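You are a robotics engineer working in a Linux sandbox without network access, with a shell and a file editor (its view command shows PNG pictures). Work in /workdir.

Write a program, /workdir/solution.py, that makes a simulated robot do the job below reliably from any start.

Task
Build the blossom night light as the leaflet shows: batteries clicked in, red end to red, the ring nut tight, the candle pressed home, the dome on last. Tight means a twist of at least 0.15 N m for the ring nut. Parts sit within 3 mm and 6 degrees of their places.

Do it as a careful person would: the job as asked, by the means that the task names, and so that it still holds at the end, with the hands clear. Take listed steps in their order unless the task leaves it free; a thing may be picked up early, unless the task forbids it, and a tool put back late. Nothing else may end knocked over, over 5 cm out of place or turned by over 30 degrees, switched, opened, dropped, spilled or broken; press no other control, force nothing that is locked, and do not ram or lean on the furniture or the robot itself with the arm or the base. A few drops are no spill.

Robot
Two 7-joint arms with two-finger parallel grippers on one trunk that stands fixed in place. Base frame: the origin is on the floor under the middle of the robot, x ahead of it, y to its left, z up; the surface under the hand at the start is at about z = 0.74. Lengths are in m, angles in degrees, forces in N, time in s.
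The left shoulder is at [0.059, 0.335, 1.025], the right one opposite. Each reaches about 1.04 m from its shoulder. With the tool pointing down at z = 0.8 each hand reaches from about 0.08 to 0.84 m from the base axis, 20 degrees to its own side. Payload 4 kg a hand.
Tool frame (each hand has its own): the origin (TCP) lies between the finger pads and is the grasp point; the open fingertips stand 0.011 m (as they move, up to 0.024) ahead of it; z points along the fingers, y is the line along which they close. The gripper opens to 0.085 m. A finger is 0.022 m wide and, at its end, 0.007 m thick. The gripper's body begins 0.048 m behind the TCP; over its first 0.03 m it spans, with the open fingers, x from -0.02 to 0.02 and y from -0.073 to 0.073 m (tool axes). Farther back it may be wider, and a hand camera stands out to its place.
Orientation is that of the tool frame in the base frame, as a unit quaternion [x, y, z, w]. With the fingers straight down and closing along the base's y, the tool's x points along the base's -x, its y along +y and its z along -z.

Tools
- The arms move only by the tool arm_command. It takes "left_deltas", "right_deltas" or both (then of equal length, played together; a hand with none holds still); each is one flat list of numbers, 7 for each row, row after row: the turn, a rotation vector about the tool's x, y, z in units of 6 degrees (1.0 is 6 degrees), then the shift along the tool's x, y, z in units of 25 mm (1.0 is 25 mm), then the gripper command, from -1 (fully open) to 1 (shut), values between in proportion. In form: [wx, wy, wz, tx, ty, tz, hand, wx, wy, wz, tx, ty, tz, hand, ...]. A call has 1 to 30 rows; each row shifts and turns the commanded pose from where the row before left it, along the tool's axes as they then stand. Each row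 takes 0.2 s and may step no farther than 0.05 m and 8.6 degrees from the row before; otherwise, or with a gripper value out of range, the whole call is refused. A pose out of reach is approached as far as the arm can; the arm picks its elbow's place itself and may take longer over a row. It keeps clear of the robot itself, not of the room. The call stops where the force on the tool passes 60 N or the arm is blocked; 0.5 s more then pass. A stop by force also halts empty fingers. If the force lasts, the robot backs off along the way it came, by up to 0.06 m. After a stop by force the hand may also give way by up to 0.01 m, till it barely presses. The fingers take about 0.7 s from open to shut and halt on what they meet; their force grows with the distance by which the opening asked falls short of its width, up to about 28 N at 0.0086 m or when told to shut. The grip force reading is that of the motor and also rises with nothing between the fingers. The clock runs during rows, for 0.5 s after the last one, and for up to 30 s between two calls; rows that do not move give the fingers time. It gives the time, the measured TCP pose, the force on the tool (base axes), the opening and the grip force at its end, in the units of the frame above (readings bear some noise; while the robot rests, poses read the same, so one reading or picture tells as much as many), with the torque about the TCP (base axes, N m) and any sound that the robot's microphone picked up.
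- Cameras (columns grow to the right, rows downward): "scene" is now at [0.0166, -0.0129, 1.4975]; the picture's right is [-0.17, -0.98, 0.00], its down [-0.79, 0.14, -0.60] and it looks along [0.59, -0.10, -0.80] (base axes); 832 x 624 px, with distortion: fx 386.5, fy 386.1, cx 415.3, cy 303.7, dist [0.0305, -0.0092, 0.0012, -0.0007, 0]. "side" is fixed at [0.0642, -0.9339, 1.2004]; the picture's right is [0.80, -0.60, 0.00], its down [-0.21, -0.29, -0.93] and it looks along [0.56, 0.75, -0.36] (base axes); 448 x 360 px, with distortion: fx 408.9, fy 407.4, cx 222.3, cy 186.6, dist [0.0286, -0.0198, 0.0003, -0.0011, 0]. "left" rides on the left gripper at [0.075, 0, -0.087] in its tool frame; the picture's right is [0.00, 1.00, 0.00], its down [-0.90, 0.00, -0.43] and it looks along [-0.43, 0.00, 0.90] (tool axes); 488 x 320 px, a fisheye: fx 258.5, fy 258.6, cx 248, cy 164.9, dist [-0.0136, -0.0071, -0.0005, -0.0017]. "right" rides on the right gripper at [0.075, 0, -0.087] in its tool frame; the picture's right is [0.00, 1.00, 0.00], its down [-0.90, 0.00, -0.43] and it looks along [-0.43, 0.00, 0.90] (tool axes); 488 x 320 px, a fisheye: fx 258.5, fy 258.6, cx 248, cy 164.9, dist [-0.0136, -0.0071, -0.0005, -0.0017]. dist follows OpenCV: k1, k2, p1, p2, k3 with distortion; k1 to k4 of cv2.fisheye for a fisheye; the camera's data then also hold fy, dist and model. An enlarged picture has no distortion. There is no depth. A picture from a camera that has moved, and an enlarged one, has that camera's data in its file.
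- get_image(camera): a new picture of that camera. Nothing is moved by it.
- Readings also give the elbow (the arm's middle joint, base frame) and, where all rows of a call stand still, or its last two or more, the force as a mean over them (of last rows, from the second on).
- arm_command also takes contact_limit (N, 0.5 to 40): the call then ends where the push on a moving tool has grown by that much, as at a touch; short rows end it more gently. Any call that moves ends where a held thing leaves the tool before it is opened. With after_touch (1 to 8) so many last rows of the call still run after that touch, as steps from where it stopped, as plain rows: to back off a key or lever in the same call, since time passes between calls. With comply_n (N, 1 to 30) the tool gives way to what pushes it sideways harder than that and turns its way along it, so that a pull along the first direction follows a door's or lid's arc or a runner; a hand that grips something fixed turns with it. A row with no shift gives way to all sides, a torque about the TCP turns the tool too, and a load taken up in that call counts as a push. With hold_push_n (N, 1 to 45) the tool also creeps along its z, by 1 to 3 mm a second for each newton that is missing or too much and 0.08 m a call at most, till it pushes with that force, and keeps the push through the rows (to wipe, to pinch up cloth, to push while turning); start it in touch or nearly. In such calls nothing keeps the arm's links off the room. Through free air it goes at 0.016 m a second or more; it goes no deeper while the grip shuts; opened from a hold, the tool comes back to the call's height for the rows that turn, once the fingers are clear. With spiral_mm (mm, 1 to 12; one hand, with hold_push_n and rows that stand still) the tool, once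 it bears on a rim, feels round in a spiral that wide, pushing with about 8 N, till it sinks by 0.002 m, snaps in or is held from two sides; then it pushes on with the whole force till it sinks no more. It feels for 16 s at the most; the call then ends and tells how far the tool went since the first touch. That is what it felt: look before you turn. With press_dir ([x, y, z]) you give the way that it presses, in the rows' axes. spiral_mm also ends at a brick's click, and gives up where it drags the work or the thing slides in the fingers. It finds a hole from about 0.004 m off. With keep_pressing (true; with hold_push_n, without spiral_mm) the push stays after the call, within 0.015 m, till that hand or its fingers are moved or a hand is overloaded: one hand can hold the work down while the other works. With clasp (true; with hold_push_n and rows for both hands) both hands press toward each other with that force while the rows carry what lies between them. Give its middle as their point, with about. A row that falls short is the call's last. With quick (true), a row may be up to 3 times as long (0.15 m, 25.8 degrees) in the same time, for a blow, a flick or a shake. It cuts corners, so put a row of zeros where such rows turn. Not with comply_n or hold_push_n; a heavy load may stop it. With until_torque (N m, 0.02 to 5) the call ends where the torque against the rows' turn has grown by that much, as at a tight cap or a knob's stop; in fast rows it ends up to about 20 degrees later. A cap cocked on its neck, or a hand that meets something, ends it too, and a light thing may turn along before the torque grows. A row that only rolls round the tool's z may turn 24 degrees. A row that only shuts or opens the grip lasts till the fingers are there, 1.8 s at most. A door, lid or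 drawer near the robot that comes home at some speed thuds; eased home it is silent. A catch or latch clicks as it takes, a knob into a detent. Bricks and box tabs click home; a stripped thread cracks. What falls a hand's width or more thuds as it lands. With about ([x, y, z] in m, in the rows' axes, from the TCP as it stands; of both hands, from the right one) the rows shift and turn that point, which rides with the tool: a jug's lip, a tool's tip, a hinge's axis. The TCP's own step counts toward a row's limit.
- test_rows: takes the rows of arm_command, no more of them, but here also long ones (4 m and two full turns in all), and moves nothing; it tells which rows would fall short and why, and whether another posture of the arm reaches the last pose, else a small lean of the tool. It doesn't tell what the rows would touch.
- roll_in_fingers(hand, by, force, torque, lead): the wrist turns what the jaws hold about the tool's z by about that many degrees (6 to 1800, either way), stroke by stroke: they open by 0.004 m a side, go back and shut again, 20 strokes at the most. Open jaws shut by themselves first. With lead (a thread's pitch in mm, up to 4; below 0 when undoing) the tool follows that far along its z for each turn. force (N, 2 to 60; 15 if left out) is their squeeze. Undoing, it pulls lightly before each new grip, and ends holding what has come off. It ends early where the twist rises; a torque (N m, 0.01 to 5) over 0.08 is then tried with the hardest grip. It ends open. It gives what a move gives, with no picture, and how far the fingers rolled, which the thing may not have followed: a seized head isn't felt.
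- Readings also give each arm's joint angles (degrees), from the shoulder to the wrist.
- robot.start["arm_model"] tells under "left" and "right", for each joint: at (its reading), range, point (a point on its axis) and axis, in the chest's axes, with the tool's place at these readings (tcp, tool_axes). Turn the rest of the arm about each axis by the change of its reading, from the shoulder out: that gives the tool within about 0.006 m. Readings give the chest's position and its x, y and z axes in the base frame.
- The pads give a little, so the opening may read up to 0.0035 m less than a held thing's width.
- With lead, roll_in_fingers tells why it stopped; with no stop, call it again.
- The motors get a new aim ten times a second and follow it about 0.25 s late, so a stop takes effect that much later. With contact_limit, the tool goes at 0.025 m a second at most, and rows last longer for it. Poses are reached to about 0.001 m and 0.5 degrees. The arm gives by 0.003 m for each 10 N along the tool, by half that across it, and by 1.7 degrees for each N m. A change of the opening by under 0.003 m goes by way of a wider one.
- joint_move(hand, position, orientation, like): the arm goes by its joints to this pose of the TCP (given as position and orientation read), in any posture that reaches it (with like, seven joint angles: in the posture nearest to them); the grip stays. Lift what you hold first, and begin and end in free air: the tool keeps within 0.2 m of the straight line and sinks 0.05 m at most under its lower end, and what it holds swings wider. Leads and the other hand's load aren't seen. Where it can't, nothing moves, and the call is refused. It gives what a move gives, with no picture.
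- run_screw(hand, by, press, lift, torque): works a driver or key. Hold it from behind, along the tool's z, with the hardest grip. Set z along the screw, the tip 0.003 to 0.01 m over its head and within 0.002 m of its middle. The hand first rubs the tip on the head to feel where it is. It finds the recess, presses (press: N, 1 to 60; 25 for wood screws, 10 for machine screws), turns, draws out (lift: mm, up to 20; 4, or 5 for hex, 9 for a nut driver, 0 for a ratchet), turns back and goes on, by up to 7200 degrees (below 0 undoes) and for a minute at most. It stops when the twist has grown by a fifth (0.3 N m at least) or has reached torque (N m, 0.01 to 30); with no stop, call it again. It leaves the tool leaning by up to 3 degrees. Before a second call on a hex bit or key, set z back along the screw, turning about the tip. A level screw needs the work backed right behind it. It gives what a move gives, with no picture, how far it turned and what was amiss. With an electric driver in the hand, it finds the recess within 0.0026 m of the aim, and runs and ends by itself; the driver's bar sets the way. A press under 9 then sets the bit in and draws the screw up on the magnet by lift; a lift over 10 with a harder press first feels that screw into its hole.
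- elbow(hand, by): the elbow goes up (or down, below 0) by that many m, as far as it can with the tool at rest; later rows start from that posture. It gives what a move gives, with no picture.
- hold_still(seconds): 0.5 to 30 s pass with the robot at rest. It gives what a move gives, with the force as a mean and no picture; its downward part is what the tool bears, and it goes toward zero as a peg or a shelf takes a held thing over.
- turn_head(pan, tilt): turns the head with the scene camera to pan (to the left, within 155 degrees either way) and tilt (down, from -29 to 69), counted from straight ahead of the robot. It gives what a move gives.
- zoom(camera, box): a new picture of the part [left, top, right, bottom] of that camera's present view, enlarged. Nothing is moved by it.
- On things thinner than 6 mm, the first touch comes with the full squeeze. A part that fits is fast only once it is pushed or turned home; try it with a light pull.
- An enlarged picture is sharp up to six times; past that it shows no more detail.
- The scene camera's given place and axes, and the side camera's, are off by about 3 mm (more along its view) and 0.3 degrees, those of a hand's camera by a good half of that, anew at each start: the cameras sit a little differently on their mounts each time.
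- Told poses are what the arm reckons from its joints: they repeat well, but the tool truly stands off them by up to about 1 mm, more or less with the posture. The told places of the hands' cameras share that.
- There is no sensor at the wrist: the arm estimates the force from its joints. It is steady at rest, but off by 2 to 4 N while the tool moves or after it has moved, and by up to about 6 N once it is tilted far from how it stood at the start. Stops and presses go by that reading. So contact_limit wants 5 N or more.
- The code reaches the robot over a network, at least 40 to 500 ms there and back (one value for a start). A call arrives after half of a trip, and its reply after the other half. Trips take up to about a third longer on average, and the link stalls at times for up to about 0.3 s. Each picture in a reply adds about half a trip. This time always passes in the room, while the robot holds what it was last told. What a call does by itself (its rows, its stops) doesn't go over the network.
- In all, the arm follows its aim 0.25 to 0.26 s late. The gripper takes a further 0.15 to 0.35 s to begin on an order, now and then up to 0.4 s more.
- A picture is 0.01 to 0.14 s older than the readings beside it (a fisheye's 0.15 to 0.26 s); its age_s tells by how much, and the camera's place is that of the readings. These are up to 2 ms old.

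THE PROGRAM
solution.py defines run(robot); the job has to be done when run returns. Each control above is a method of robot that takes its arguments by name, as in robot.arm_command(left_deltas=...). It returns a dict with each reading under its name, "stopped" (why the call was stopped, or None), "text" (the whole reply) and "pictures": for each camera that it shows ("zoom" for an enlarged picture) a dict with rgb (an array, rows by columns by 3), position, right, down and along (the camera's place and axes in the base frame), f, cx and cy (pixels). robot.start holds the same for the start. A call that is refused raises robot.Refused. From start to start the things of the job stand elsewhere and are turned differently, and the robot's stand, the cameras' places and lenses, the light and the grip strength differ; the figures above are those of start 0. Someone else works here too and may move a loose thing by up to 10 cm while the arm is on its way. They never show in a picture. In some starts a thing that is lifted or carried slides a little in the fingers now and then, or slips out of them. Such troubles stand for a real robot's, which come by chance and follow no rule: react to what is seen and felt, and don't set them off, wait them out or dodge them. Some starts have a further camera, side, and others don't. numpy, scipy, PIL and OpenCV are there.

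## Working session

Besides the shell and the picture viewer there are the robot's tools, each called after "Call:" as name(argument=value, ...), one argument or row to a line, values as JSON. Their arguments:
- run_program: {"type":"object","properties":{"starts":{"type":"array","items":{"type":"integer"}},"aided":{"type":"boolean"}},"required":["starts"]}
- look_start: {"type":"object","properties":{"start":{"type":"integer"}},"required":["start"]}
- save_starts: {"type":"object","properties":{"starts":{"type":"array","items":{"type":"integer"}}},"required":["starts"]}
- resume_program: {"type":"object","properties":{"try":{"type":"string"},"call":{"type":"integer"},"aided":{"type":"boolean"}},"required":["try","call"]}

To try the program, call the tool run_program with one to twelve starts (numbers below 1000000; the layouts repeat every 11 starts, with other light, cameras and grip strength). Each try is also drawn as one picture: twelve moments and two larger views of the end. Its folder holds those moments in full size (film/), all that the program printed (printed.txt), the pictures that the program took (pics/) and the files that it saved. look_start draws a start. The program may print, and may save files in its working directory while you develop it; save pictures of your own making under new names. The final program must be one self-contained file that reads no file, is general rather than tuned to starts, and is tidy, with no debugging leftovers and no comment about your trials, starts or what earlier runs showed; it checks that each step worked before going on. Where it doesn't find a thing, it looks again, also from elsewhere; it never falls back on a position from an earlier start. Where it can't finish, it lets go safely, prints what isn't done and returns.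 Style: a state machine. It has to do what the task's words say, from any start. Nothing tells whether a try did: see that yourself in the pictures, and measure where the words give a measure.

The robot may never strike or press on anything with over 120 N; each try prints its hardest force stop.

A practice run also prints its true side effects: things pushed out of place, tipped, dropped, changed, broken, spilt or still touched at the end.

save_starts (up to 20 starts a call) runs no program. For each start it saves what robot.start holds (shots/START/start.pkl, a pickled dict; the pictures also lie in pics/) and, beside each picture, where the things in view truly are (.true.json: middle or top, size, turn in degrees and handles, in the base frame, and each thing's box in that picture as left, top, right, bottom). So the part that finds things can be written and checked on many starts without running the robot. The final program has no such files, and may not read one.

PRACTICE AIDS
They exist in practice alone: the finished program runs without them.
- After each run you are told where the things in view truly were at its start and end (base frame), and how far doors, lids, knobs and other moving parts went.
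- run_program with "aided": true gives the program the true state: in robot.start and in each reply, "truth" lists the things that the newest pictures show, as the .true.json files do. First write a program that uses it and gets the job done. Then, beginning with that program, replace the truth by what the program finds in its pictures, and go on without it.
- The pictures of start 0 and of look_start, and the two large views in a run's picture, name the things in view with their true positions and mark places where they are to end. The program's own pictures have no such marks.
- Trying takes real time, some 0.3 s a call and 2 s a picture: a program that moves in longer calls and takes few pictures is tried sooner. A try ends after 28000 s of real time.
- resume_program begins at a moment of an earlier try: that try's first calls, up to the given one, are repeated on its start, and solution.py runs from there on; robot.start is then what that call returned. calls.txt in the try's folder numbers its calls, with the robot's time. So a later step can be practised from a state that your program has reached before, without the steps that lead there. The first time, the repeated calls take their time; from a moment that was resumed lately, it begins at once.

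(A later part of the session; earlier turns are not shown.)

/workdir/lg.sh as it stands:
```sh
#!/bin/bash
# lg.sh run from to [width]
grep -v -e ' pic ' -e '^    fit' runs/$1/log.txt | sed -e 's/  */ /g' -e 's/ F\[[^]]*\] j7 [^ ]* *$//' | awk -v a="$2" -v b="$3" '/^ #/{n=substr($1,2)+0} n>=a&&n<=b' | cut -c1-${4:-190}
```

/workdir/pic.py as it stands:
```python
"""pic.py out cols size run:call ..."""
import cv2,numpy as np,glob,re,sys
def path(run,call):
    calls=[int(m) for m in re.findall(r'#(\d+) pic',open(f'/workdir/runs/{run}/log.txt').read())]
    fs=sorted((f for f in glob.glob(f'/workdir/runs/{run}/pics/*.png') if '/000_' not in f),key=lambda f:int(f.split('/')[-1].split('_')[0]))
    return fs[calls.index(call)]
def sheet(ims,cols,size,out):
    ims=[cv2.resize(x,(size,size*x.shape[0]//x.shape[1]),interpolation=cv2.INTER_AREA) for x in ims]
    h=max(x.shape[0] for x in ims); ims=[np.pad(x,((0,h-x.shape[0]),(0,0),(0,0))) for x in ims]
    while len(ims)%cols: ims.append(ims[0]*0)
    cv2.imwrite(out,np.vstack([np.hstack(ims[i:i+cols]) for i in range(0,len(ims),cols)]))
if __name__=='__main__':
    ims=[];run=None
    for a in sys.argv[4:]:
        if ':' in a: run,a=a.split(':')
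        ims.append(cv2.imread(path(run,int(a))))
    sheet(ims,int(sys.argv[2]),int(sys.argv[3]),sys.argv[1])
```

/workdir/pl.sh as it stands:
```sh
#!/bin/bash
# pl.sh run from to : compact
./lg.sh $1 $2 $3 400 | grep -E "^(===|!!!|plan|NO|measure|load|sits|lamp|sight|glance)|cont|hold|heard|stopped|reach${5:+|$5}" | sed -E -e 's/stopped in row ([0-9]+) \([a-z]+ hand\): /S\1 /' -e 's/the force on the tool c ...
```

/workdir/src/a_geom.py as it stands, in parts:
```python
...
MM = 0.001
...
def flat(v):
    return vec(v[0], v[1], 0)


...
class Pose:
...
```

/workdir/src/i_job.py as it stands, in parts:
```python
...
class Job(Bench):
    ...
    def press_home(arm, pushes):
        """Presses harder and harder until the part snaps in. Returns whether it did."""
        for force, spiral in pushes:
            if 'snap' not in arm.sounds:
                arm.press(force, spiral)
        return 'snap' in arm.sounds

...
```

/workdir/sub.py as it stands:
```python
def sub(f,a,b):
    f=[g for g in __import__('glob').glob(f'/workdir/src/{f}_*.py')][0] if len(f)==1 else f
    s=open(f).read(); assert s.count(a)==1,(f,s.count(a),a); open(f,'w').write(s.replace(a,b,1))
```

```bash
cd /workdir && for s in 11 13 15 16 17 18 20 21; do echo "--- $s"; grep -n '===\|!!!' runs/018_start$s/log.txt | awk -F'[ :]' '/!!!/{print prev; print $0} {prev=$0}' | cut -c1-130; done; ./pl.sh 018_start16 60 130 170
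```

```text
--- 11
560:=== fit_leaf at 471s call 273
582:!!! Hitch('the rack is not where it was')
600:=== fit_leaf at 508s call 294
607:!!! Hitch('the rack is not where it was')
646:=== fit_leaf at 563s call 320
667:!!! Hitch('the rack is not where it was')
685:=== fit_leaf at 605s call 340
691:!!! Hitch('the rack is not where it was')
729:=== fit_leaf at 655s call 364
751:!!! Hitch('the rack is not where it was')
--- 13
113:=== fit_battery at 98s call 48
127:!!! Hitch('the fingers did not close on the battery')
436:=== fit_candle at 370s call 201
466:!!! Hitch('the candle does not snap home')
840:=== fit_dome at 765s call 391
861:!!! Hitch('the lamp is not where it was')
872:=== fit_dome at 792s call 410
879:!!! Hitch('the lamp is not where it was')
906:=== fit_dome at 837s call 434
928:!!! Hitch('the lamp is not where it was')
--- 15
--- 16
113:=== fit_battery at 100s call 48
174:!!! Hitch('the battery does not click in')
199:=== fit_battery at 187s call 91
240:!!! Hitch('the battery does not click in')
330:=== fit_deck at 309s call 148
345:!!! Hitch('the fingers did not close on the deck')
369:=== fit_deck at 338s call 165
399:!!! Hitch('the deck does not go down')
422:=== fit_deck at 393s call 189
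448:!!! Hitch('the deck does not go down')
498:=== fit_deck at 475s call 229
520:!!! Hitch('the lamp is not where it was')
543:=== fit_deck at 515s call 249
550:!!! Hitch('the lamp is not where it was')
--- 17
821:=== fit_dome at 743s call 399
850:!!! Hitch('the dome does not go down')
862:=== fit_dome at 782s call 423
876:!!! Hitch('the dome does not go down')
--- 18
80:=== fit_battery at 47s call 31
137:!!! Hitch('the battery does not click in')
163:=== fit_battery at 146s call 74
204:!!! Hitch('the battery does not click in')
794:=== fit_leaf at 650s call 398
812:!!! Hitch('the leaf left the fingers')
830:=== fit_leaf at 669s call 416
845:!!! Hitch('the fingers did not close on the leaf')
865:=== fit_leaf at 697s call 433
880:!!! Hitch('the fingers did not close on the leaf')
900:=== fit_leaf at 724s call 450
984:!!! Hitch('the leaf pick does not find its hole')
1001:=== fit_leaf at 800s call 504
1045:!!! Hitch('the leaf pick does not find its hole')
--- 20
821:=== fit_blossom at 750s call 406
823:!!! Hitch('no hand can get at the part')
837:=== fit_blossom at 762s call 414
839:!!! Hitch('no hand can get at the part')
851:=== fit_blossom at 762s call 420
853:!!! Hitch('no hand can get at the part')
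865:=== fit_blossom at 762s call 426
867:!!! Hitch('no hand can get at the part')
879:=== fit_blossom at 762s call 432
881:!!! Hitch('no hand can get at the part')
--- 21
844:=== fit_dome at 742s call 405
865:!!! Hitch('the lamp is not where it was')
876:=== fit_dome at 769s call 424
882:!!! Hitch('the lamp is not where it was')
lamp 581.4 -101.4 y-90.2 E[0.4 0.6] y-90 t0 
load t89.3 ERR [0.1 -0.4 -0.1] t1 in [-7.9 -0.4 23.1] [56.8 -0.3] TRUEin [-7.9 -0.7 22.9]
 #64 132s l3 [586.3 -60.4 799.8] f1 l14 op14.5 F[1 -2 0] cont10 
 #65 135s l6 [586.3 -61.3 785.3] f1 l14 op14.5 F[0 -1 0] cont12 S6 touch
 #66 142s l2 [590.7 -55.0 785.3] f1 l14 op14.1 F[-4 3 10] hold18 spir3 
 #67 145s l8 [590.8 -55.1 785.1] f1 l14 op14.1 F[-10 7 24] hold24 
lamp 583.5 -87.9 y-91.7 E[-0.5 0.1] y-92 t0 
load t89.6 ERR [-0.6 -0.5 -1.3] t7 in [-8.4 -0.6 23.4] [56.9 -0.3] TRUEin [-7.6 -0.9 22.1]
 #72 152s l3 [588.9 -47.7 799.8] f-0 l14 op14.1 F[2 -1 -0] cont10 
 #73 155s l6 [589.5 -48.2 785.6] f-1 l14 op14.1 F[1 -2 1] cont12 S6 touch
 #74 164s l2 [595.6 -40.0 785.2] f-2 l14 op14.1 F[-5 -0 10] hold18 spir3 
 #75 166s l8 [595.6 -40.0 785.0] f-2 l14 op14.1 F[-11 3 25] hold24 
lamp 590.0 -68.8 y-94.8 E[-1.0 2.2] y-96 t6 
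load t90.0 ERR [-0.1 0.2 -1.4] t9 in [-8.4 -0.6 23.4] [56.9 -0.3] TRUEin [-8.1 -0.1 22.0]
 #80 174s l3 [599.4 -29.6 800.4] f-3 l14 op14.1 F[2 -2 -1] cont10 
 #81 176s l6 [599.4 -30.0 797.1] f-3 l14 op14.1 F[-0 -2 0] cont12 S4 touch
!!! Hitch('the battery does not click in')
=== recover at 177s call 82
=== fit_battery at 187s call 91
lamp 588.6 -63.0 y-95.7 E[-1.4 1.0] y-97 t6 
load t89.9 ERR [-0.6 0.1 -1.6] t9 in [-8.4 -0.6 23.4] [56.9 -0.3] TRUEin [-7.6 -0.3 21.9]
 #96 208s l3 [598.6 -23.5 801.1] f-5 l14 op14.1 F[2 -2 1] cont10 
 #97 209s l7 [598.2 -23.2 797.6] f-5 l14 op14.1 F[1 -1 2] cont12 S5 touch
lamp 587.2 -54.4 y-97.0 E[-1.8 1.6] y-98 t7 
load t89.6 ERR [-1.2 0.1 -1.4] t9 in [-8.6 -0.6 23.6] [57.0 -0.3] TRUEin [-7.2 -0.3 22.4]
 #102 217s l3 [597.3 -15.8 803.5] f-6 l14 op14.1 F[2 -2 4] cont10 
 #103 219s l7 [598.2 -15.1 798.5] f-6 l14 op14.1 F[3 -2 0] cont12 S5 touch
lamp 586.2 -47.5 y-98.1 E[-1.8 1.5] y-100 t7 
load t96.2 ERR [-1.1 -0.3 -2.4] t15 in [-8.7 -0.4 23.4] [56.0 -0.2] TRUEin [-7.4 -0.3 21.1]
 #108 226s l3 [596.5 -8.4 801.7] f-6 l17 op14.1 F[1 -3 2] cont10 
 #109 228s l7 [596.6 -8.2 798.0] f-6 l18 op14.1 F[2 -2 0] cont12 S5 touch
!!! Hitch('the battery does not click in')
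=== recover at 231s call 110
 #121 258s l2 [367.1 124.4 790.2] f-34 l0 op14.1 F[1 -0 0] cont10 
 #122 259s l5 [366.1 124.9 774.2] f-34 l0 op14.1 F[-0 0 4] cont6 
=== fit_battery at 270s call 131
plan battery [359 130 747] t90 left c2.8 w14 take f-34 l0 -> lamp ('battery', 0) f-15 l12 0s
```

```bash
cd /workdir && ./lg.sh 018_start16 48 70 230; echo; ./lg.sh 018_start18 31 75 230
```

```text
 #49 105s r17 [431.4 -670.8 947.7] f-40 l1 op20.8
 #50 106s r1 [430.6 -670.1 950.5] f-40 l0 op20.8
 #51 111s l18 [837.3 303.2 828.5] f-38 l12 op85.3
 #53 114s l4 [837.0 302.8 829.4] f34 l12 op85.3
measure 0s battery [842.2 296.5 747.2] y33.4 t90.0 h33 ERR [0.2 0.5 0.2] true y-56 t0
plan battery [842 296 747] t90 left c4.9 w14 take f35 l12 -> lamp ('battery', 0) f2 l14 0s
 #55 117s l4 [839.9 306.2 803.8] f35 l12 op22.5
 #56 119s l2 [843.6 301.4 769.5] f34 l12 op22.5 F[1 -0 0] j7 7,79,-27/-39 cont8 
 #57 120s l1 [843.6 301.7 770.0] f34 l12 op14.5
load True battery [841.7 296.5 747.2] y126.3 t90.0 h33 ERR [-0.3 0.5 0.2] true y-56 t4 in [-7.6 -0.2 22.2] [56.8 -0.3] TRUEin [-7.6 0.4 22.5]
 #59 123s l5 [843.4 302.4 815.2] f34 l12 op14.5
 #60 127s l18 [586.4 -62.0 842.3] f2 l14 op14.5
 #61 128s l1 [585.6 -59.8 843.4] f2 l14 op14.5
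lamp 0s base [581.4 -101.4 772.0] y-90.2 t0.0 h0 ERR [0.4 0.6 0.0] true y-90 t0 | 
load True battery [581.1 -64.4 819.9] y-75.8 t89.3 h1 ERR [0.1 -0.4 -0.1] true y-89 t1 in [-7.9 -0.4 23.1] [56.8 -0.3] TRUEin [-7.9 -0.7 22.9]
 #64 132s l3 [586.3 -60.4 799.8] f1 l14 op14.5 F[1 -2 0] j7 50,55,-5/-49 cont10 
 #65 135s l6 [586.3 -61.3 785.3] f1 l14 op14.5 F[0 -1 0] j7 50,56,-5/-50 cont12 stopped in row 6 (left hand): the force on the tool changed by as much as was asked; the commanded pose now lies on the row's line, as far along as th
 #66 142s l2 [590.7 -55.0 785.3] f1 l14 op14.1 F[-4 3 10] j7 48,56,-4/-48 hold18 spir3 
 #67 145s l8 [590.8 -55.1 785.1] f1 l14 op14.1 F[-10 7 24] j7 48,56,-4/-48 hold24 
 #68 147s l5 [591.8 -55.7 808.3] f1 l14 op14.1
 #69 148s l4 [586.8 -61.2 845.6] f1 l14 op14.1
lamp 0s base [583.5 -87.9 772.0] y-91.7 t0.0 h0 ERR [-0.5 0.1 0.0] true y-92 t0 | 
load True battery [581.4 -65.5 821.7] y-81.7 t89.6 h-0 ERR [-0.6 -0.5 -1.3] true y-91 t7 in [-8.4 -0.6 23.4] [56.9 -0.3] TRUEin [-7.6 -0.9 22.1]

 #32 58s l20 [789.3 84.4 828.9] f10 l12 op85.1
 #33 59s l1 [787.2 81.4 829.2] f10 l12 op85.1
 #35 60s l4 [787.5 82.5 828.9] f-62 l12 op85.1
measure 1s battery [794.0 84.9 747.2] y-64.9 t90.0 h-65 ERR [-0.0 -0.1 0.2] true y-153 t0
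plan battery [794 85 747] t90 left c4.7 w14 take f-66 l12 -> lamp ('battery', 0) f-2 l14 0s
 #37 62s l3 [787.7 76.9 806.5] f-66 l12 op22.1
 #38 64s l2 [791.8 80.1 767.7] f-66 l12 op22.1 F[1 -1 -0] j7 18,74,46/40 cont8 
 #39 66s l1 [791.7 80.1 767.5] f-66 l12 op14.4
load True battery [792.3 86.2 747.2] y106.7 t90.2 h-65 ERR [-0.7 1.2 0.2] true y-155 t1 in [-8.0 0.1 19.6] [56.7 0.1] TRUEin [-6.7 0.0 20.0]
 #41 67s l5 [791.9 80.4 812.7] f-66 l12 op14.4
 #42 71s l14 [585.5 -146.1 841.3] f-1 l14 op14.4
lamp 0s base [575.6 -186.1 772.0] y-93.5 t0.0 h0 ERR [-0.4 0.9 0.0] true y-93 t0 | 
load True battery [580.5 -150.2 819.5] y-91.2 t89.3 h-3 ERR [-1.5 -0.2 -1.5] true y-93 t24 in [-7.8 -0.3 21.3] [56.8 0.1] TRUEin [-6.1 -0.2 20.1]
 #45 74s l3 [582.6 -146.1 797.9] f-2 l14 op14.4 F[2 0 -2] j7 42,58,-31/-49 cont10 
 #46 76s l6 [582.9 -146.4 785.0] f-2 l14 op14.4 F[0 -2 0] j7 42,59,-31/-49 cont12 stopped in row 6 (left hand): the force on the tool changed by as much as was asked; the commanded pose now lies on the row's line, as far along as 
 #47 93s l2 [584.9 -144.8 785.3] f-3 l14 op14.4 F[-4 -2 9] j7 41,60,-30/-47 hold18 spir3 
 #48 95s l8 [584.8 -144.8 785.0] f-3 l14 op14.4 F[-10 4 24] j7 41,59,-30/-48 hold24 
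 #49 96s l5 [586.8 -142.0 806.6] f-3 l14 op14.4
 #50 98s l4 [582.7 -146.4 842.5] f-2 l14 op14.4
lamp 0s base [576.8 -179.7 772.0] y-96.7 t0.0 h0 ERR [-0.2 1.3 0.0] true y-97 t0 | 
load True battery [576.9 -150.3 821.2] y-90.4 t88.8 h-4 ERR [-1.1 -0.3 -1.8] true y-94 t24 in [-8.2 -0.2 20.8] [57.0 0.1] TRUEin [-7.0 -0.2 19.2]
 #53 100s l3 [586.8 -140.2 797.7] f-5 l13 op14.4 F[0 0 -1] j7 39,59,-28/-43 cont10 
 #54 102s l6 [586.2 -141.4 785.6] f-5 l14 op14.4 F[-1 -1 0] j7 39,60,-27/-42 cont12 stopped in row 6 (left hand): the force on the tool changed by as much as was asked; the commanded pose now lies on the row's line, as far along a
 #55 114s l2 [591.5 -135.5 785.3] f-6 l14 op14.4 F[-0 -0 8] j7 38,60,-26/-41 hold18 spir3 
 #56 116s l8 [591.5 -135.6 785.0] f-6 l14 op14.4 F[-8 6 25] j7 38,60,-26/-41 hold24 
 #57 118s l5 [591.3 -135.3 805.0] f-6 l13 op14.4
 #58 119s l4 [587.3 -139.4 842.1] f-5 l14 op14.4
lamp 0s base [579.0 -172.2 772.0] y-99.8 t0.0 h0 ERR [0.0 0.8 0.0] true y-100 t0 | 
load True battery [580.9 -143.1 820.9] y-95.4 t89.4 h-7 ERR [-1.1 -0.1 -1.1] true y-96 t24 in [-8.3 -0.1 20.9] [57.0 0.3] TRUEin [-7.1 -0.1 19.9]
 #61 122s l3 [592.5 -134.5 797.4] f-8 l13 op14.4 F[1 0 -1] j7 38,60,-24/-37 cont10 
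 #62 124s l6 [591.1 -134.0 785.7] f-8 l13 op14.4 F[-2 0 1] j7 38,61,-24/-37 cont12 stopped in row 6 (left hand): the force on the tool changed by as much as was asked; the commanded pose now lies on the row's line, as far along as
 #63 133s l2 [599.2 -126.1 785.4] f-9 l14 op14.4 F[-6 2 11] j7 36,61,-21/-35 hold18 spir3 
 #64 135s l8 [599.2 -126.2 785.1] f-9 l14 op14.4 F[-9 6 23] j7 36,61,-22/-35 hold24 
 #65 137s l5 [601.4 -125.4 809.6] f-9 l13 op14.4
!!! Hitch('the battery does not click in')
=== recover at 137s call 65
 #66 138s l5 [601.3 -126.1 868.8] f-9 l13 op14.4
 #67 145s l30 [443.2 604.1 1029.8] f36 l1 op14.4
 #68 146s l2 [428.4 670.7 1030.7] f40 l0 op14.4
survey 6s boards {'rack': ('[651.0 46.2 740.0]', 90.2), 'rest': ('[515.3 46.1 740.0]', 90.3), 'leaflet': ('[774.4 -197.6 740.0]', -0.4)} 
 deck [487.9 -429.0 751.0] y3.8 t0.0 h0 ERR [0.9 -0.0 0.0] true y4 t0 s1.00 
 dome [693.5 -512.9 817.5] y0.0 t0.0 h0 ERR [0.5 0.1 0.5] true y-89 t0 s1.00 
 leaf [336.3 148.3 762.0] y77.3 t0.0 h0 ERR [-0.7 0.3 0.0] true y-162 t0 s0.93 
 pink [420.2 17.6 765.5] y0.0 t0.0 h0 ERR [-0.8 0.6 -0.5] true y-142 t0 s0.90 
 leaf [501.9 204.5 762.0] y19.1 t0.0 h0 ERR [-0.1 0.5 0.0] true y139 t0 s0.90 
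 yellow [677.0 195.1 765.5] y0.0 t0.0 h0 ERR [-1.0 1.1 -0.5] true y118 t0 s0.88 
 pink [716.3 -53.8 765.5] y0.0 t0.0 h0 ERR [0.3 1.2 -0.5] true y-57 t0 s0.87 
 leaf [595.2 261.7 762.0] y28.4 t0.0 h0 ERR [-0.8 0.7 0.0] true y29 t0 s0.86 
 yellow [727.2 -211.5 765.5] y0.0 t0.0 h0 ERR [0.2 0.5 -0.5] true y-127 t0 s0.85 
 nut [404.0 -292.4 745.5] y0.0 t0.0 h0 ERR [1.0 0.6 0.5] true y-176 t0 s0.83 
 battery [851.2 67.7 747.2] y65.8 t90.0 h66 ERR [-0.8 1.7 0.2] true y-22 t0 s0.83 
 leaf [732.2 -345.4 762.0] y81.2 t0.0 h0 ERR [0.2 0.6 0.0] true y82 t0 s0.82 
 candle [516.3 136.9 790.5] y0.0 t0.0 h0 ERR [1.3 1.9 -0.5] true y90 t0 s0.79 
 base [588.9 -163.1 772.0] y-102.1 t0.0 h0 ERR [1.9 0.9 0.0] true y-102 t0 s1.00
=== fit_battery at 146s call 74
 #75 159s l30 [602.3 -125.8 913.6] f-11 l14 op14.4
```

```bash
cd /workdir && for s in 11 13 15 16 17 18 20 21; do echo "--- $s"; awk '/=== fit_battery/{f=1} /=== fit_deck/{f=0} f' runs/018_start$s/log.txt | grep -E '^plan|cont12|hold|!!!' | sed -E -e 's/ j7 [^ ]*//' -e 's/  */ /g' | cut -c1-150 | awk '/^plan/{p=$0; next} {if(p)print p; p=""; print}' | head -12; done
```

```text
--- 11
plan battery [451 -64 747] t90 left c4.2 w14 take f-110 l8 -> lamp ('battery', 0) f0 l14 0s
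 #44 92s l6 [641.2 -156.9 781.2] f0 l14 op14.0 F[-2 1 8] cont12 heard: snap
plan battery [389 78 747] t90 right c3.5 w14 take f-38 l0 -> lamp ('battery', 1) f-1 l12 0s
 #65 135s r6 [642.9 -235.7 781.3] f-2 l12 op14.0 F[1 -2 0] cont12 heard: snap
--- 13
plan battery [426 -213 747] t90 right c3.2 w14 take f130 l0 -> lamp ('battery', 1) f0 l12 0s
 #45 94s r6 [574.4 -240.1 784.0] f-0 l12 op13.9 F[1 1 -0] cont12 heard: snap
plan battery [420 111 747] t90 left c3.1 w14 take f-115 l0 -> lamp ('battery', 0) f1 l12 0s
!!! Hitch('the fingers did not close on the battery')
plan battery [443 175 747] t90 left c3.1 w14 take f-114 l0 -> lamp ('battery', 0) f1 l12 0s
 #80 164s l7 [576.2 -160.1 780.2] f-0 l12 op13.9 F[-1 0 2] cont12 heard: snap
--- 15
plan battery [410 27 747] t90 right c3.1 w14 take f106 l0 -> lamp ('battery', 1) f0 l12 0s
 #46 94s r6 [575.9 -240.0 781.4] f1 l12 op14.1 F[-1 0 3] cont12 heard: snap
plan battery [359 -49 747] t90 left c3.1 w14 take f179 l0 -> lamp ('battery', 0) f0 l12 0s
 #80 162s l6 [574.5 -159.1 780.8] f-0 l13 op14.1 F[-2 1 1] cont12 heard: snap
--- 16
plan battery [413 263 747] t90 right c2.9 w14 take f49 l0 -> lamp ('battery', 1) f0 l12 0s
 #45 97s r7 [582.9 -141.2 780.6] f0 l12 op14.1 F[-0 1 3] cont12 heard: snap
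plan battery [842 296 747] t90 left c4.9 w14 take f35 l12 -> lamp ('battery', 0) f2 l14 0s
 #65 135s l6 [586.3 -61.3 785.3] f1 l14 op14.5 F[0 -1 0] cont12 stopped in row 6 (left hand): the force on the tool changed by as much as was asked; t
 #66 142s l2 [590.7 -55.0 785.3] f1 l14 op14.1 F[-4 3 10] hold18 spir3 
 #67 145s l8 [590.8 -55.1 785.1] f1 l14 op14.1 F[-10 7 24] hold24 
 #73 155s l6 [589.5 -48.2 785.6] f-1 l14 op14.1 F[1 -2 1] cont12 stopped in row 6 (left hand): the force on the tool changed by as much as was asked; 
 #74 164s l2 [595.6 -40.0 785.2] f-2 l14 op14.1 F[-5 -0 10] hold18 spir3 
 #75 166s l8 [595.6 -40.0 785.0] f-2 l14 op14.1 F[-11 3 25] hold24 
 #81 176s l6 [599.4 -30.0 797.1] f-3 l14 op14.1 F[-0 -2 0] cont12 stopped in row 4 (left hand): the force on the tool changed by as much as was asked;
!!! Hitch('the battery does not click in')
 #97 209s l7 [598.2 -23.2 797.6] f-5 l14 op14.1 F[1 -1 2] cont12 stopped in row 5 (left hand): the force on the tool changed by as much as was asked; 
--- 17
plan battery [540 37 753] t90 right c4.5 w14 take f154 l0 -> lamp ('battery', 1) f-1 l12 0s
 #47 99s r7 [616.8 -136.2 780.9] f0 l12 op13.9 F[-2 -1 0] cont12 heard: snap
plan battery [585 328 747] t90 left c4.6 w14 take f14 l0 -> lamp ('battery', 0) f179 l12 0s
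 #65 136s l7 [617.4 -56.0 780.6] f179 l12 op13.9 F[1 4 5] cont12 heard: snap
--- 18
plan battery [794 85 747] t90 left c4.7 w14 take f-66 l12 -> lamp ('battery', 0) f-2 l14 0s
 #46 76s l6 [582.9 -146.4 785.0] f-2 l14 op14.4 F[0 -2 0] cont12 stopped in row 6 (left hand): the force on the tool changed by as much as was asked; 
 #47 93s l2 [584.9 -144.8 785.3] f-3 l14 op14.4 F[-4 -2 9] hold18 spir3 
 #48 95s l8 [584.8 -144.8 785.0] f-3 l14 op14.4 F[-10 4 24] hold24 
 #54 102s l6 [586.2 -141.4 785.6] f-5 l14 op14.4 F[-1 -1 0] cont12 stopped in row 6 (left hand): the force on the tool changed by as much as was asked
 #55 114s l2 [591.5 -135.5 785.3] f-6 l14 op14.4 F[-0 -0 8] hold18 spir3 
 #56 116s l8 [591.5 -135.6 785.0] f-6 l14 op14.4 F[-8 6 25] hold24 
 #62 124s l6 [591.1 -134.0 785.7] f-8 l13 op14.4 F[-2 0 1] cont12 stopped in row 6 (left hand): the force on the tool changed by as much as was asked;
 #63 133s l2 [599.2 -126.1 785.4] f-9 l14 op14.4 F[-6 2 11] hold18 spir3 
 #64 135s l8 [599.2 -126.2 785.1] f-9 l14 op14.4 F[-9 6 23] hold24 
!!! Hitch('the battery does not click in')
 #80 164s l6 [601.2 -125.8 786.1] f-11 l13 op14.4 F[-2 0 -0] cont12 stopped in row 6 (left hand): the force on the tool changed by as much as was aske
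--- 20
plan battery [579 90 753] t90 right c6.9 w14 take f-72 l8 -> lamp ('battery', 0) f86 l14 0s
 #44 97s r6 [655.9 -131.2 781.0] f85 l15 op13.9 F[-4 -4 10] cont12 heard: snap
plan battery [359 -78 747] t90 right c6.6 w14 take f3 l18 -> lamp ('battery', 1) f-96 l17 0s
 #96 203s r6 [733.1 -136.7 791.0] f-94 l19 op13.6 F[1 1 -0] cont12 stopped in row 6 (right hand): the force on the tool changed by as much as was aske
 #97 212s r2 [733.3 -134.3 786.6] f-94 l19 op13.6 F[0 0 1] hold18 spir3 heard: snap
--- 21
plan battery [763 331 747] t90 left c3.2 w14 take f-134 l0 -> lamp ('battery', 0) f2 l12 0s
 #45 94s l6 [591.6 -90.3 782.1] f2 l12 op14.1 F[-0 -0 -0] cont12 heard: snap
plan battery [420 -15 747] t90 right c3.3 w14 take f-179 l0 -> lamp ('battery', 1) f2 l12 0s
 #79 165s r6 [596.8 -168.0 781.7] f3 l12 op14.1 F[-2 1 1] cont12 heard: snap
```

```bash
cd /workdir && for r in 018_start11 018_start13 018_start15 018_start16 018_start17 018_start18 018_start20 018_start21 016_start14 016_start12 016_start19; do echo "--- $r"; awk '/=== fit_battery/{f=1} /=== fit_deck/{f=0} f' runs/$r/log.txt | grep -E '^load|cont12|cont6|snap' | sed -E -e 's/ j7 [^ ]*//' -e 's/  */ /g' -e 's/^load .* (in \[.*)/\1/' | cut -c1-90 | awk '/^in/{p=$0; next} {print $0, p; p=""}' | grep -E 'cont12|snap' | head -4| sed -E 's/stopped in row.*hand\): [a-z ]*/STOP /'; done; grep -n ' pic ' runs/018_start16/log.txt | sed -n 25,40p
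```

```text
--- 018_start11
 #44 92s l6 [641.2 -156.9 781.2] f0 l14 op14.0 F[-2 1 8] cont12 heard: snap in [-0.8 -0.1 21.5] [56.8 0.4] TRUEin [0.6 0.3 20.1]
 #65 135s r6 [642.9 -235.7 781.3] f-2 l12 op14.0 F[1 -2 0] cont12 heard: snap in [-0.7 -0.1 21.5] [57.3 -0.2] TRUEin [0.2 -0.4 21.2]
--- 018_start13
 #45 94s r6 [574.4 -240.1 784.0] f-0 l12 op13.9 F[1 1 -0] cont12 heard: snap in [0.3 0.1 22.0] [57.3 -0.2] TRUEin [0.5 0.3 20.7]
 #80 164s l7 [576.2 -160.1 780.2] f-0 l12 op13.9 F[-1 0 2] cont12 heard: snap in [-0.2 -0.1 19.5] [57.3 -0.1] TRUEin [-0.0 0.7 19.4]
--- 018_start15
 #46 94s r6 [575.9 -240.0 781.4] f1 l12 op14.1 F[-1 0 3] cont12 heard: snap in [-0.1 0.1 20.8] [57.3 0.4] TRUEin [0.0 0.8 20.8]
 #80 162s l6 [574.5 -159.1 780.8] f-0 l13 op14.1 F[-2 1 1] cont12 heard: snap in [-0.2 0.1 20.3] [57.3 0.1] TRUEin [1.1 -0.4 20.6]
--- 018_start16
 #45 97s r7 [582.9 -141.2 780.6] f0 l12 op14.1 F[-0 1 3] cont12 heard: snap in [-0.4 -0.5 19.4] [57.3 0.0] TRUEin [-0.8 0.1 19.5]
 #65 135s l6 [586.3 -61.3 785.3] f1 l14 op14.5 F[0 -1 0] cont12 stopped in row 6 (left han in [-7.9 -0.4 23.1] [56.8 -0.3] TRUEin [-7.9 -0.7 22.9]
 #73 155s l6 [589.5 -48.2 785.6] f-1 l14 op14.1 F[1 -2 1] cont12 stopped in row 6 (left ha in [-8.4 -0.6 23.4] [56.9 -0.3] TRUEin [-7.6 -0.9 22.1]
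 #81 176s l6 [599.4 -30.0 797.1] f-3 l14 op14.1 F[-0 -2 0] cont12 stopped in row 4 (left h in [-8.4 -0.6 23.4] [56.9 -0.3] TRUEin [-8.1 -0.1 22.0]
--- 018_start17
 #47 99s r7 [616.8 -136.2 780.9] f0 l12 op13.9 F[-2 -1 0] cont12 heard: snap in [0.3 -0.5 19.9] [57.3 0.1] TRUEin [0.1 -0.7 19.7]
 #65 136s l7 [617.4 -56.0 780.6] f179 l12 op13.9 F[1 4 5] cont12 heard: snap in [0.3 -0.6 19.6] [-57.3 0.4] TRUEin [0.3 -0.5 20.2]
--- 018_start18
 #46 76s l6 [582.9 -146.4 785.0] f-2 l14 op14.4 F[0 -2 0] cont12 stopped in row 6 (left ha in [-7.8 -0.3 21.3] [56.8 0.1] TRUEin [-6.1 -0.2 20.1]
 #54 102s l6 [586.2 -141.4 785.6] f-5 l14 op14.4 F[-1 -1 0] cont12 stopped in row 6 (left  in [-8.2 -0.2 20.8] [57.0 0.1] TRUEin [-7.0 -0.2 19.2]
 #62 124s l6 [591.1 -134.0 785.7] f-8 l13 op14.4 F[-2 0 1] cont12 stopped in row 6 (left h in [-8.3 -0.1 20.9] [57.0 0.3] TRUEin [-7.1 -0.1 19.9]
 #80 164s l6 [601.2 -125.8 786.1] f-11 l13 op14.4 F[-2 0 -0] cont12 stopped in row 6 (left in [-8.7 -0.2 21.3] [57.0 0.3] TRUEin [-7.6 -0.1 20.3]
--- 018_start20
 #44 97s r6 [655.9 -131.2 781.0] f85 l15 op13.9 F[-4 -4 10] cont12 heard: snap in [-0.1 -0.2 22.2] [56.6 -0.4] TRUEin [1.7 -0.9 19.7]
 #96 203s r6 [733.1 -136.7 791.0] f-94 l19 op13.6 F[1 1 -0] cont12 stopped in row 6 (right in [6.7 -0.4 23.1] [-54.5 0.2] TRUEin [6.5 0.5 24.6]
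 #97 212s r2 [733.3 -134.3 786.6] f-94 l19 op13.6 F[0 0 1] hold18 spir3 heard: snap 
--- 018_start21
 #45 94s l6 [591.6 -90.3 782.1] f2 l12 op14.1 F[-0 -0 -0] cont12 heard: snap in [-0.3 0.1 21.3] [57.3 0.2] TRUEin [0.5 -0.4 20.8]
 #79 165s r6 [596.8 -168.0 781.7] f3 l12 op14.1 F[-2 1 1] cont12 heard: snap in [-1.1 -0.0 20.4] [57.2 0.3] TRUEin [-1.9 -0.1 20.9]
--- 016_start14
 #46 88s l6 [640.8 -163.2 785.7] f6 l16 op13.9 F[2 -0 2] cont14 heard: snap in [-7.7 -0.3 24.1] [55.2 -0.0] TRUEin [-5.1 -1.4 24.4]
 #64 127s r7 [648.3 -239.2 784.1] f2 l17 op14.5 F[-2 -1 2] cont14 heard: snap in [-7.4 0.1 22.4] [55.1 -0.1] TRUEin [-6.6 -0.4 22.5]
--- 016_start12
 #46 85s l6 [581.0 -4.0 781.2] f2 l12 op14.0 F[-3 1 2] cont14 heard: snap in [-1.0 0.1 20.7] [57.3 0.1] TRUEin [0.2 0.2 20.8]
 #64 119s r6 [583.6 -84.0 780.2] f2 l12 op14.0 F[-5 0 11] cont14 heard: snap in [0.0 0.1 20.4] [57.3 -0.0] TRUEin [1.4 0.2 19.6]
--- 016_start19
 #47 96s r7 [625.3 -140.7 780.2] f-0 l12 op14.0 F[-0 -1 2] cont14 heard: snap in [-0.0 -0.4 19.6] [57.3 -0.0] TRUEin [1.2 -0.5 19.4]
109:  #48 pic right
118:  #52 pic left
120:  #54 pic left
128:  #58 pic left
134:  #62 pic left
138:  #63 pic left
147:  #70 pic left
153:  #71 pic left
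162:  #78 pic left
168:  #79 pic left
179:  #86 pic scene
180:  #87 pic scene
181:  #88 pic scene
182:  #89 pic scene
183:  #90 pic scene
184:  #91 pic scene
```

```bash
cd /workdir && cat t_show.py | head -30; python3 t_show.py v/a.png 3 560 018_start16:62 63 70 018_start18:43 44 52
```

```text
from cases import *
"""t_show.py out cols size run:call ... : draws true base + held part"""
ims=[];run=None;allc={}
for a in sys.argv[4:]:
    if ':' in a: run,a=a.split(':')
    if run not in allc: allc[run]={c.call:c for c in cases(run)}
    c=allc[run][int(a)]; v=c.view; im=bgr(v)
    if os.environ.get('D'):
        b=c.bench()
        draw(im,v,v.hidden,(255,0,0))
        if 'deck' in b.fitted: draw(im,v,pieces_of('deck marks',b.lamp+Z*RIM_TOP))
        else: draw(im,v,pieces_of('base',b.lamp)+pieces_of('rim',b.lamp))
    ims.append(label(im,c.tag))
sheet(ims,int(sys.argv[2]),int(sys.argv[3]),sys.argv[1])
```

View /workdir/v/a.png

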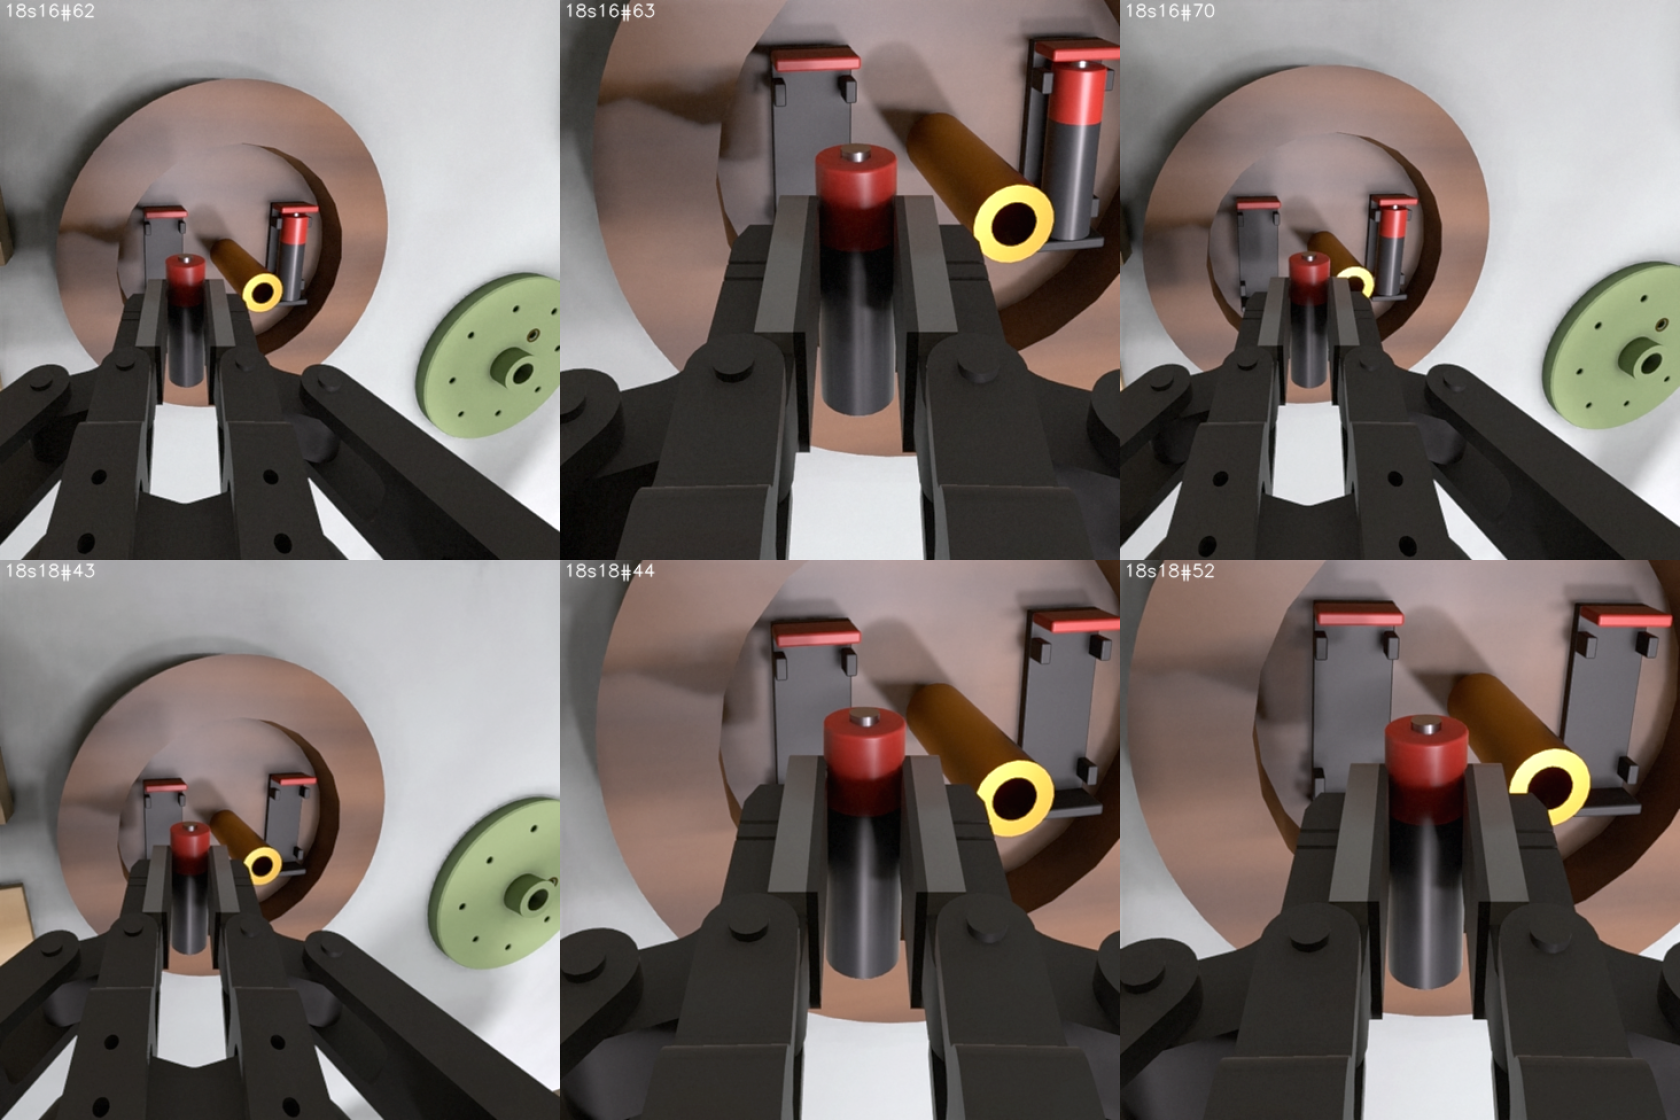

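```bash
cd /workdir && python3 - <<'E'
from sub import sub
sub('g', """            tool = Pose(point - rotation @ local, rotation)
            grasp =""", """            tool = Pose(point - rotation @ local, rotation)
            if thing.kind == 'battery':
                # The fingers have to fit between the clips at the ends of its holder.
                tool += flat(rotation[:, 0]) * local[0]
            grasp =""")
sub('i', "self.press_home(arm, ((18, 3), (24, 0)) if left < 10 * MM else ())", "self.press_home(arm, ((20, 0),) if left < 10 * MM else ())")
E
./pl.sh 018_start11 273 345 150 '^rack'; grep -n ' pic ' runs/018_start11/log.txt | awk -F'[#: ]+' '$2>280 && $2<345{printf "%s%s ", $2, substr($4,1,1)}'
```

```text
measure 0s leaf [775.8 53.2 762.0] y-1.2 t0.5 h-173 ERR [-0.2 0.2 0.0] true y-121 t0
plan leaf [776 53 740] t1 left c7.8 w29 take f-165 l16 -> rack f180 l16 0s
 #280 490s l2 [771.5 52.7 790.3] f-165 l16 op43.2 F[1 -3 0] cont8 
load t1.5 ERR [-0.5 0.7 -0.0] t1 in [3.9 0.3 29.0] [-14.9 1.2] TRUEin [3.6 -0.6 29.1]
!!! Hitch('the rack is not where it was')
=== recover at 497s call 285
=== fit_leaf at 508s call 294
!!! Hitch('the rack is not where it was')
=== recover at 524s call 298
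 #309 550s l2 [411.1 163.9 805.0] f-26 l0 op29.3 F[-0 -0 0] cont10 
 #310 552s l5 [410.9 164.0 790.9] f-26 l0 op29.3 F[1 -0 1] cont6 S5 touch
=== fit_leaf at 563s call 320
plan leaf [421 151 742] t74 right c17.8 w29 take f-58 l32 -> rack f-165 l42 1s
measure 0s leaf [410.0 167.7 748.3] y-153.5 t73.8 h122 ERR [1.0 -1.3 -0.7] true y45 t74
plan leaf [421 150 742] t74 right c17.8 w29 take f-58 l32 -> rack f-165 l42 1s
 #326 584s r2 [394.9 190.8 767.0] f-57 l32 op43.2 F[-1 -3 -1] cont8 
load t73.8 ERR [0.4 -0.5 -1.7] t75 in [13.6 -0.4 30.9] [-38.2 0.3] TRUEin [14.0 -0.4 29.2]
!!! Hitch('the rack is not where it was')
=== recover at 594s call 331
=== fit_leaf at 605s call 340
!!! Hitch('the rack is not where it was')
=== recover at 620s call 343
282l 285l 289s 290s 291s 292s 293s 294s 298l 302s 303s 304s 305s 306s 307s 315s 316s 317s 318s 319s 320s 322r 324r 328r 331r 335s 336s 337s 338s 339s 340s 343r 
```

```bash
cd /workdir && ./lg.sh 018_start11 273 300 200; python3 t_show.py v/a.png 2 600 018_start11:285 298 331 343; cat cases.py
```

```text
 #274 477s r21 [431.7 -670.4 949.6] f-40 l0 op36.0
 #275 483s l21 [766.4 50.5 852.6] f-94 l16 op85.3
 #277 485s l4 [765.9 50.8 852.0] f-165 l16 op85.3
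measure 0s leaf [775.8 53.2 762.0] y-1.2 t0.5 h-173 ERR [-0.2 0.2 0.0] true y-121 t0
plan leaf [776 53 740] t1 left c7.8 w29 take f-165 l16 -> rack f180 l16 0s
 #279 487s l3 [773.3 52.1 830.1] f-165 l16 op43.5
 #280 490s l2 [771.5 52.7 790.3] f-165 l16 op43.2 F[1 -3 0] j7 21,70,130/128 cont8 
 #281 492s l1 [771.5 52.4 791.0] f-165 l16 op29.3
load True leaf [775.5 53.7 762.0] y-2.8 t1.5 h138 ERR [-0.5 0.7 -0.0] true y-121 t1 in [3.9 0.3 29.0] [-14.9 1.2] TRUEin [3.6 -0.6 29.1]
 #283 494s l5 [770.9 52.6 835.2] f-165 l16 op29.3
 #284 497s l12 [591.4 -40.4 840.2] f179 l15 op29.3
!!! Hitch('the rack is not where it was')
=== recover at 497s call 285
 #286 500s l5 [591.5 -40.3 900.0] f179 l15 op29.3
 #287 507s l30 [435.7 636.3 1029.5] f32 l1 op29.3
 #288 508s l1 [428.7 669.3 1029.5] f40 l0 op29.3
survey 4s boards {'rack': ('[630.1 55.5 740.0]', 89.4), 'rest': ('[516.2 31.5 740.0]', 89.1), 'leaflet': ('[766.6 -244.0 740.0]', 1.1)} 
 dome [654.1 -490.8 817.5] y0.0 t0.0 h0 ERR [-0.9 0.2 0.5] true y-95 t0 s1.00 
 pink [627.2 257.1 765.5] y0.0 t0.0 h0 ERR [-0.8 0.1 -0.5] true y108 t0 s0.92 
 pink [475.4 -148.0 765.5] y0.0 t0.0 h0 ERR [-0.6 1.0 -0.5] true y-148 t0 s0.90 
 yellow [478.8 257.0 765.5] y0.0 t0.0 h0 ERR [-1.2 0.0 -0.5] true y114 t0 s0.86 
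 yellow [716.7 17.4 751.4] y97.4 t70.0 h97 ERR [-0.3 0.4 0.4] true y-122 t70 s0.74 
 base [646.6 -192.5 772.0] y-106.6 t0.0 h0 ERR [1.6 0.5 0.0] true y-106 t0 s1.00
=== fit_leaf at 508s call 294
 #295 522s l30 [593.7 -39.9 909.4] f180 l15 op29.3
 #296 523s l3 [593.1 -39.5 837.7] f180 l15 op29.3
 #297 524s l1 [592.4 -40.7 839.0] f179 l15 op29.3
!!! Hitch('the rack is not where it was')
=== recover at 524s call 298
 #299 527s l6 [591.6 -40.5 899.0] f179 l15 op29.3
 #300 534s l30 [438.3 635.5 1030.9] f32 l1 op29.3
import pickle,build,sys,time,glob,os
exec(build.source())
from pic import path,sheet
np.set_printoptions(precision=2,suppress=True,linewidth=160)
NAME = {'pink': 'blossom pick', 'yellow': 'blossom pick', 'leaf': 'leaf pick', 'battery': 'battery', 'nut': 'ring nut', 'candle': 'electric candle', 'deck': 'deck', 'dome': 'dome', 'base': 'lamp base'}
MID = {'pink': 25.5, 'yellow': 25.5, 'leaf': 22, 'battery': 0, 'nut': 5.5, 'candle': 42.5, 'deck': 11, 'dome': 77.5, 'base': 32}
def fv(v, k=1000, d=1): return '[' + ' '.join(f'{x*k:.{d}f}' for x in v) + ']'
class Case:
    def __init__(s,run,d): s.__dict__.update(d); s.run=run; s.d=d; s.tool=Pose(*d['tool']); s.lamp=d['lamp'] and Pose(*d['lamp'])
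    @property
    def view(s):
        rgb=cv2.imread(path(s.run,s.call))[:,:,::-1]
        v=View(np.maximum(rgb,1).astype(np.float32)/255/s.balance,Pose(*s.pose),s.f,s.c)
        v.hidden=[s.tool(p) for p in finger_pieces(s.opening+(2*MM if s.held else 0))] if s.cam!='scene' else s.hidden
        return v
    def true(s,kind,near=None):
        ts=[t for t in s.truth if t['name']==NAME[kind]]
        if not ts: return None
        return min(ts,key=lambda t:norm(np.array(t['centre'])-(s.point if near is None else near)))
    def truepose(s,kind,near=None):
        t=s.true(kind,near)
        if t is None: return None
        c=np.array(t['centre'])
        if kind=='battery': return Pose(c,turn(Z,t['yaw']+90+180*(t['tilt']>90))@turn(Y,90))
        return upright(c-Z*MID[kind]*MM,t['yaw'])
    def bench(s):
        b=Bench.__new__(Job); b.lamp=s.lamp; b.boards={k:Pose(*p) for k,p in s.boards.items()}
        b.fitted={k:Thing(t[0],Pose(*t[1])) for k,t in s.fitted.items()}; b.loose=[Thing(k,Pose(*p)) for k,p in s.loose]; return b
    @property
    def tag(s): return f'{s.run[1:3]}s{s.run[9:]}#{s.call}'
def cases(pattern,why=None):
    out=[]
    for r in sorted(glob.glob('/workdir/runs/'+pattern)):
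        if not os.path.exists(r+'/cases.pkl'): continue
        f=open(r+'/cases.pkl','rb')
        while True:
            try: d=pickle.load(f)
            except Exception: break
            c=Case(os.path.basename(r),d)
            if why is None or why in c.why: out.append(c)
    return out
def bgr(view,gain=None):
    g=gain or 0.9/np.percentile(view.rgb.max(2),98)
    return np.ascontiguousarray((np.clip(view.rgb*g,0,1)**.8*255).astype(np.uint8)[:,:,::-1])
def draw(im,view,pieces,col=(0,255,255)):
    for p in pieces: cv2.polylines(im,[cv2.convexHull((view.project(p)*16).round().astype(np.int32))],True,col,1,cv2.LINE_AA,4)
    return im
def label(im,t): cv2.putText(im,t,(3,14),0,.5,(255,255,255),1,cv2.LINE_AA); return im
```

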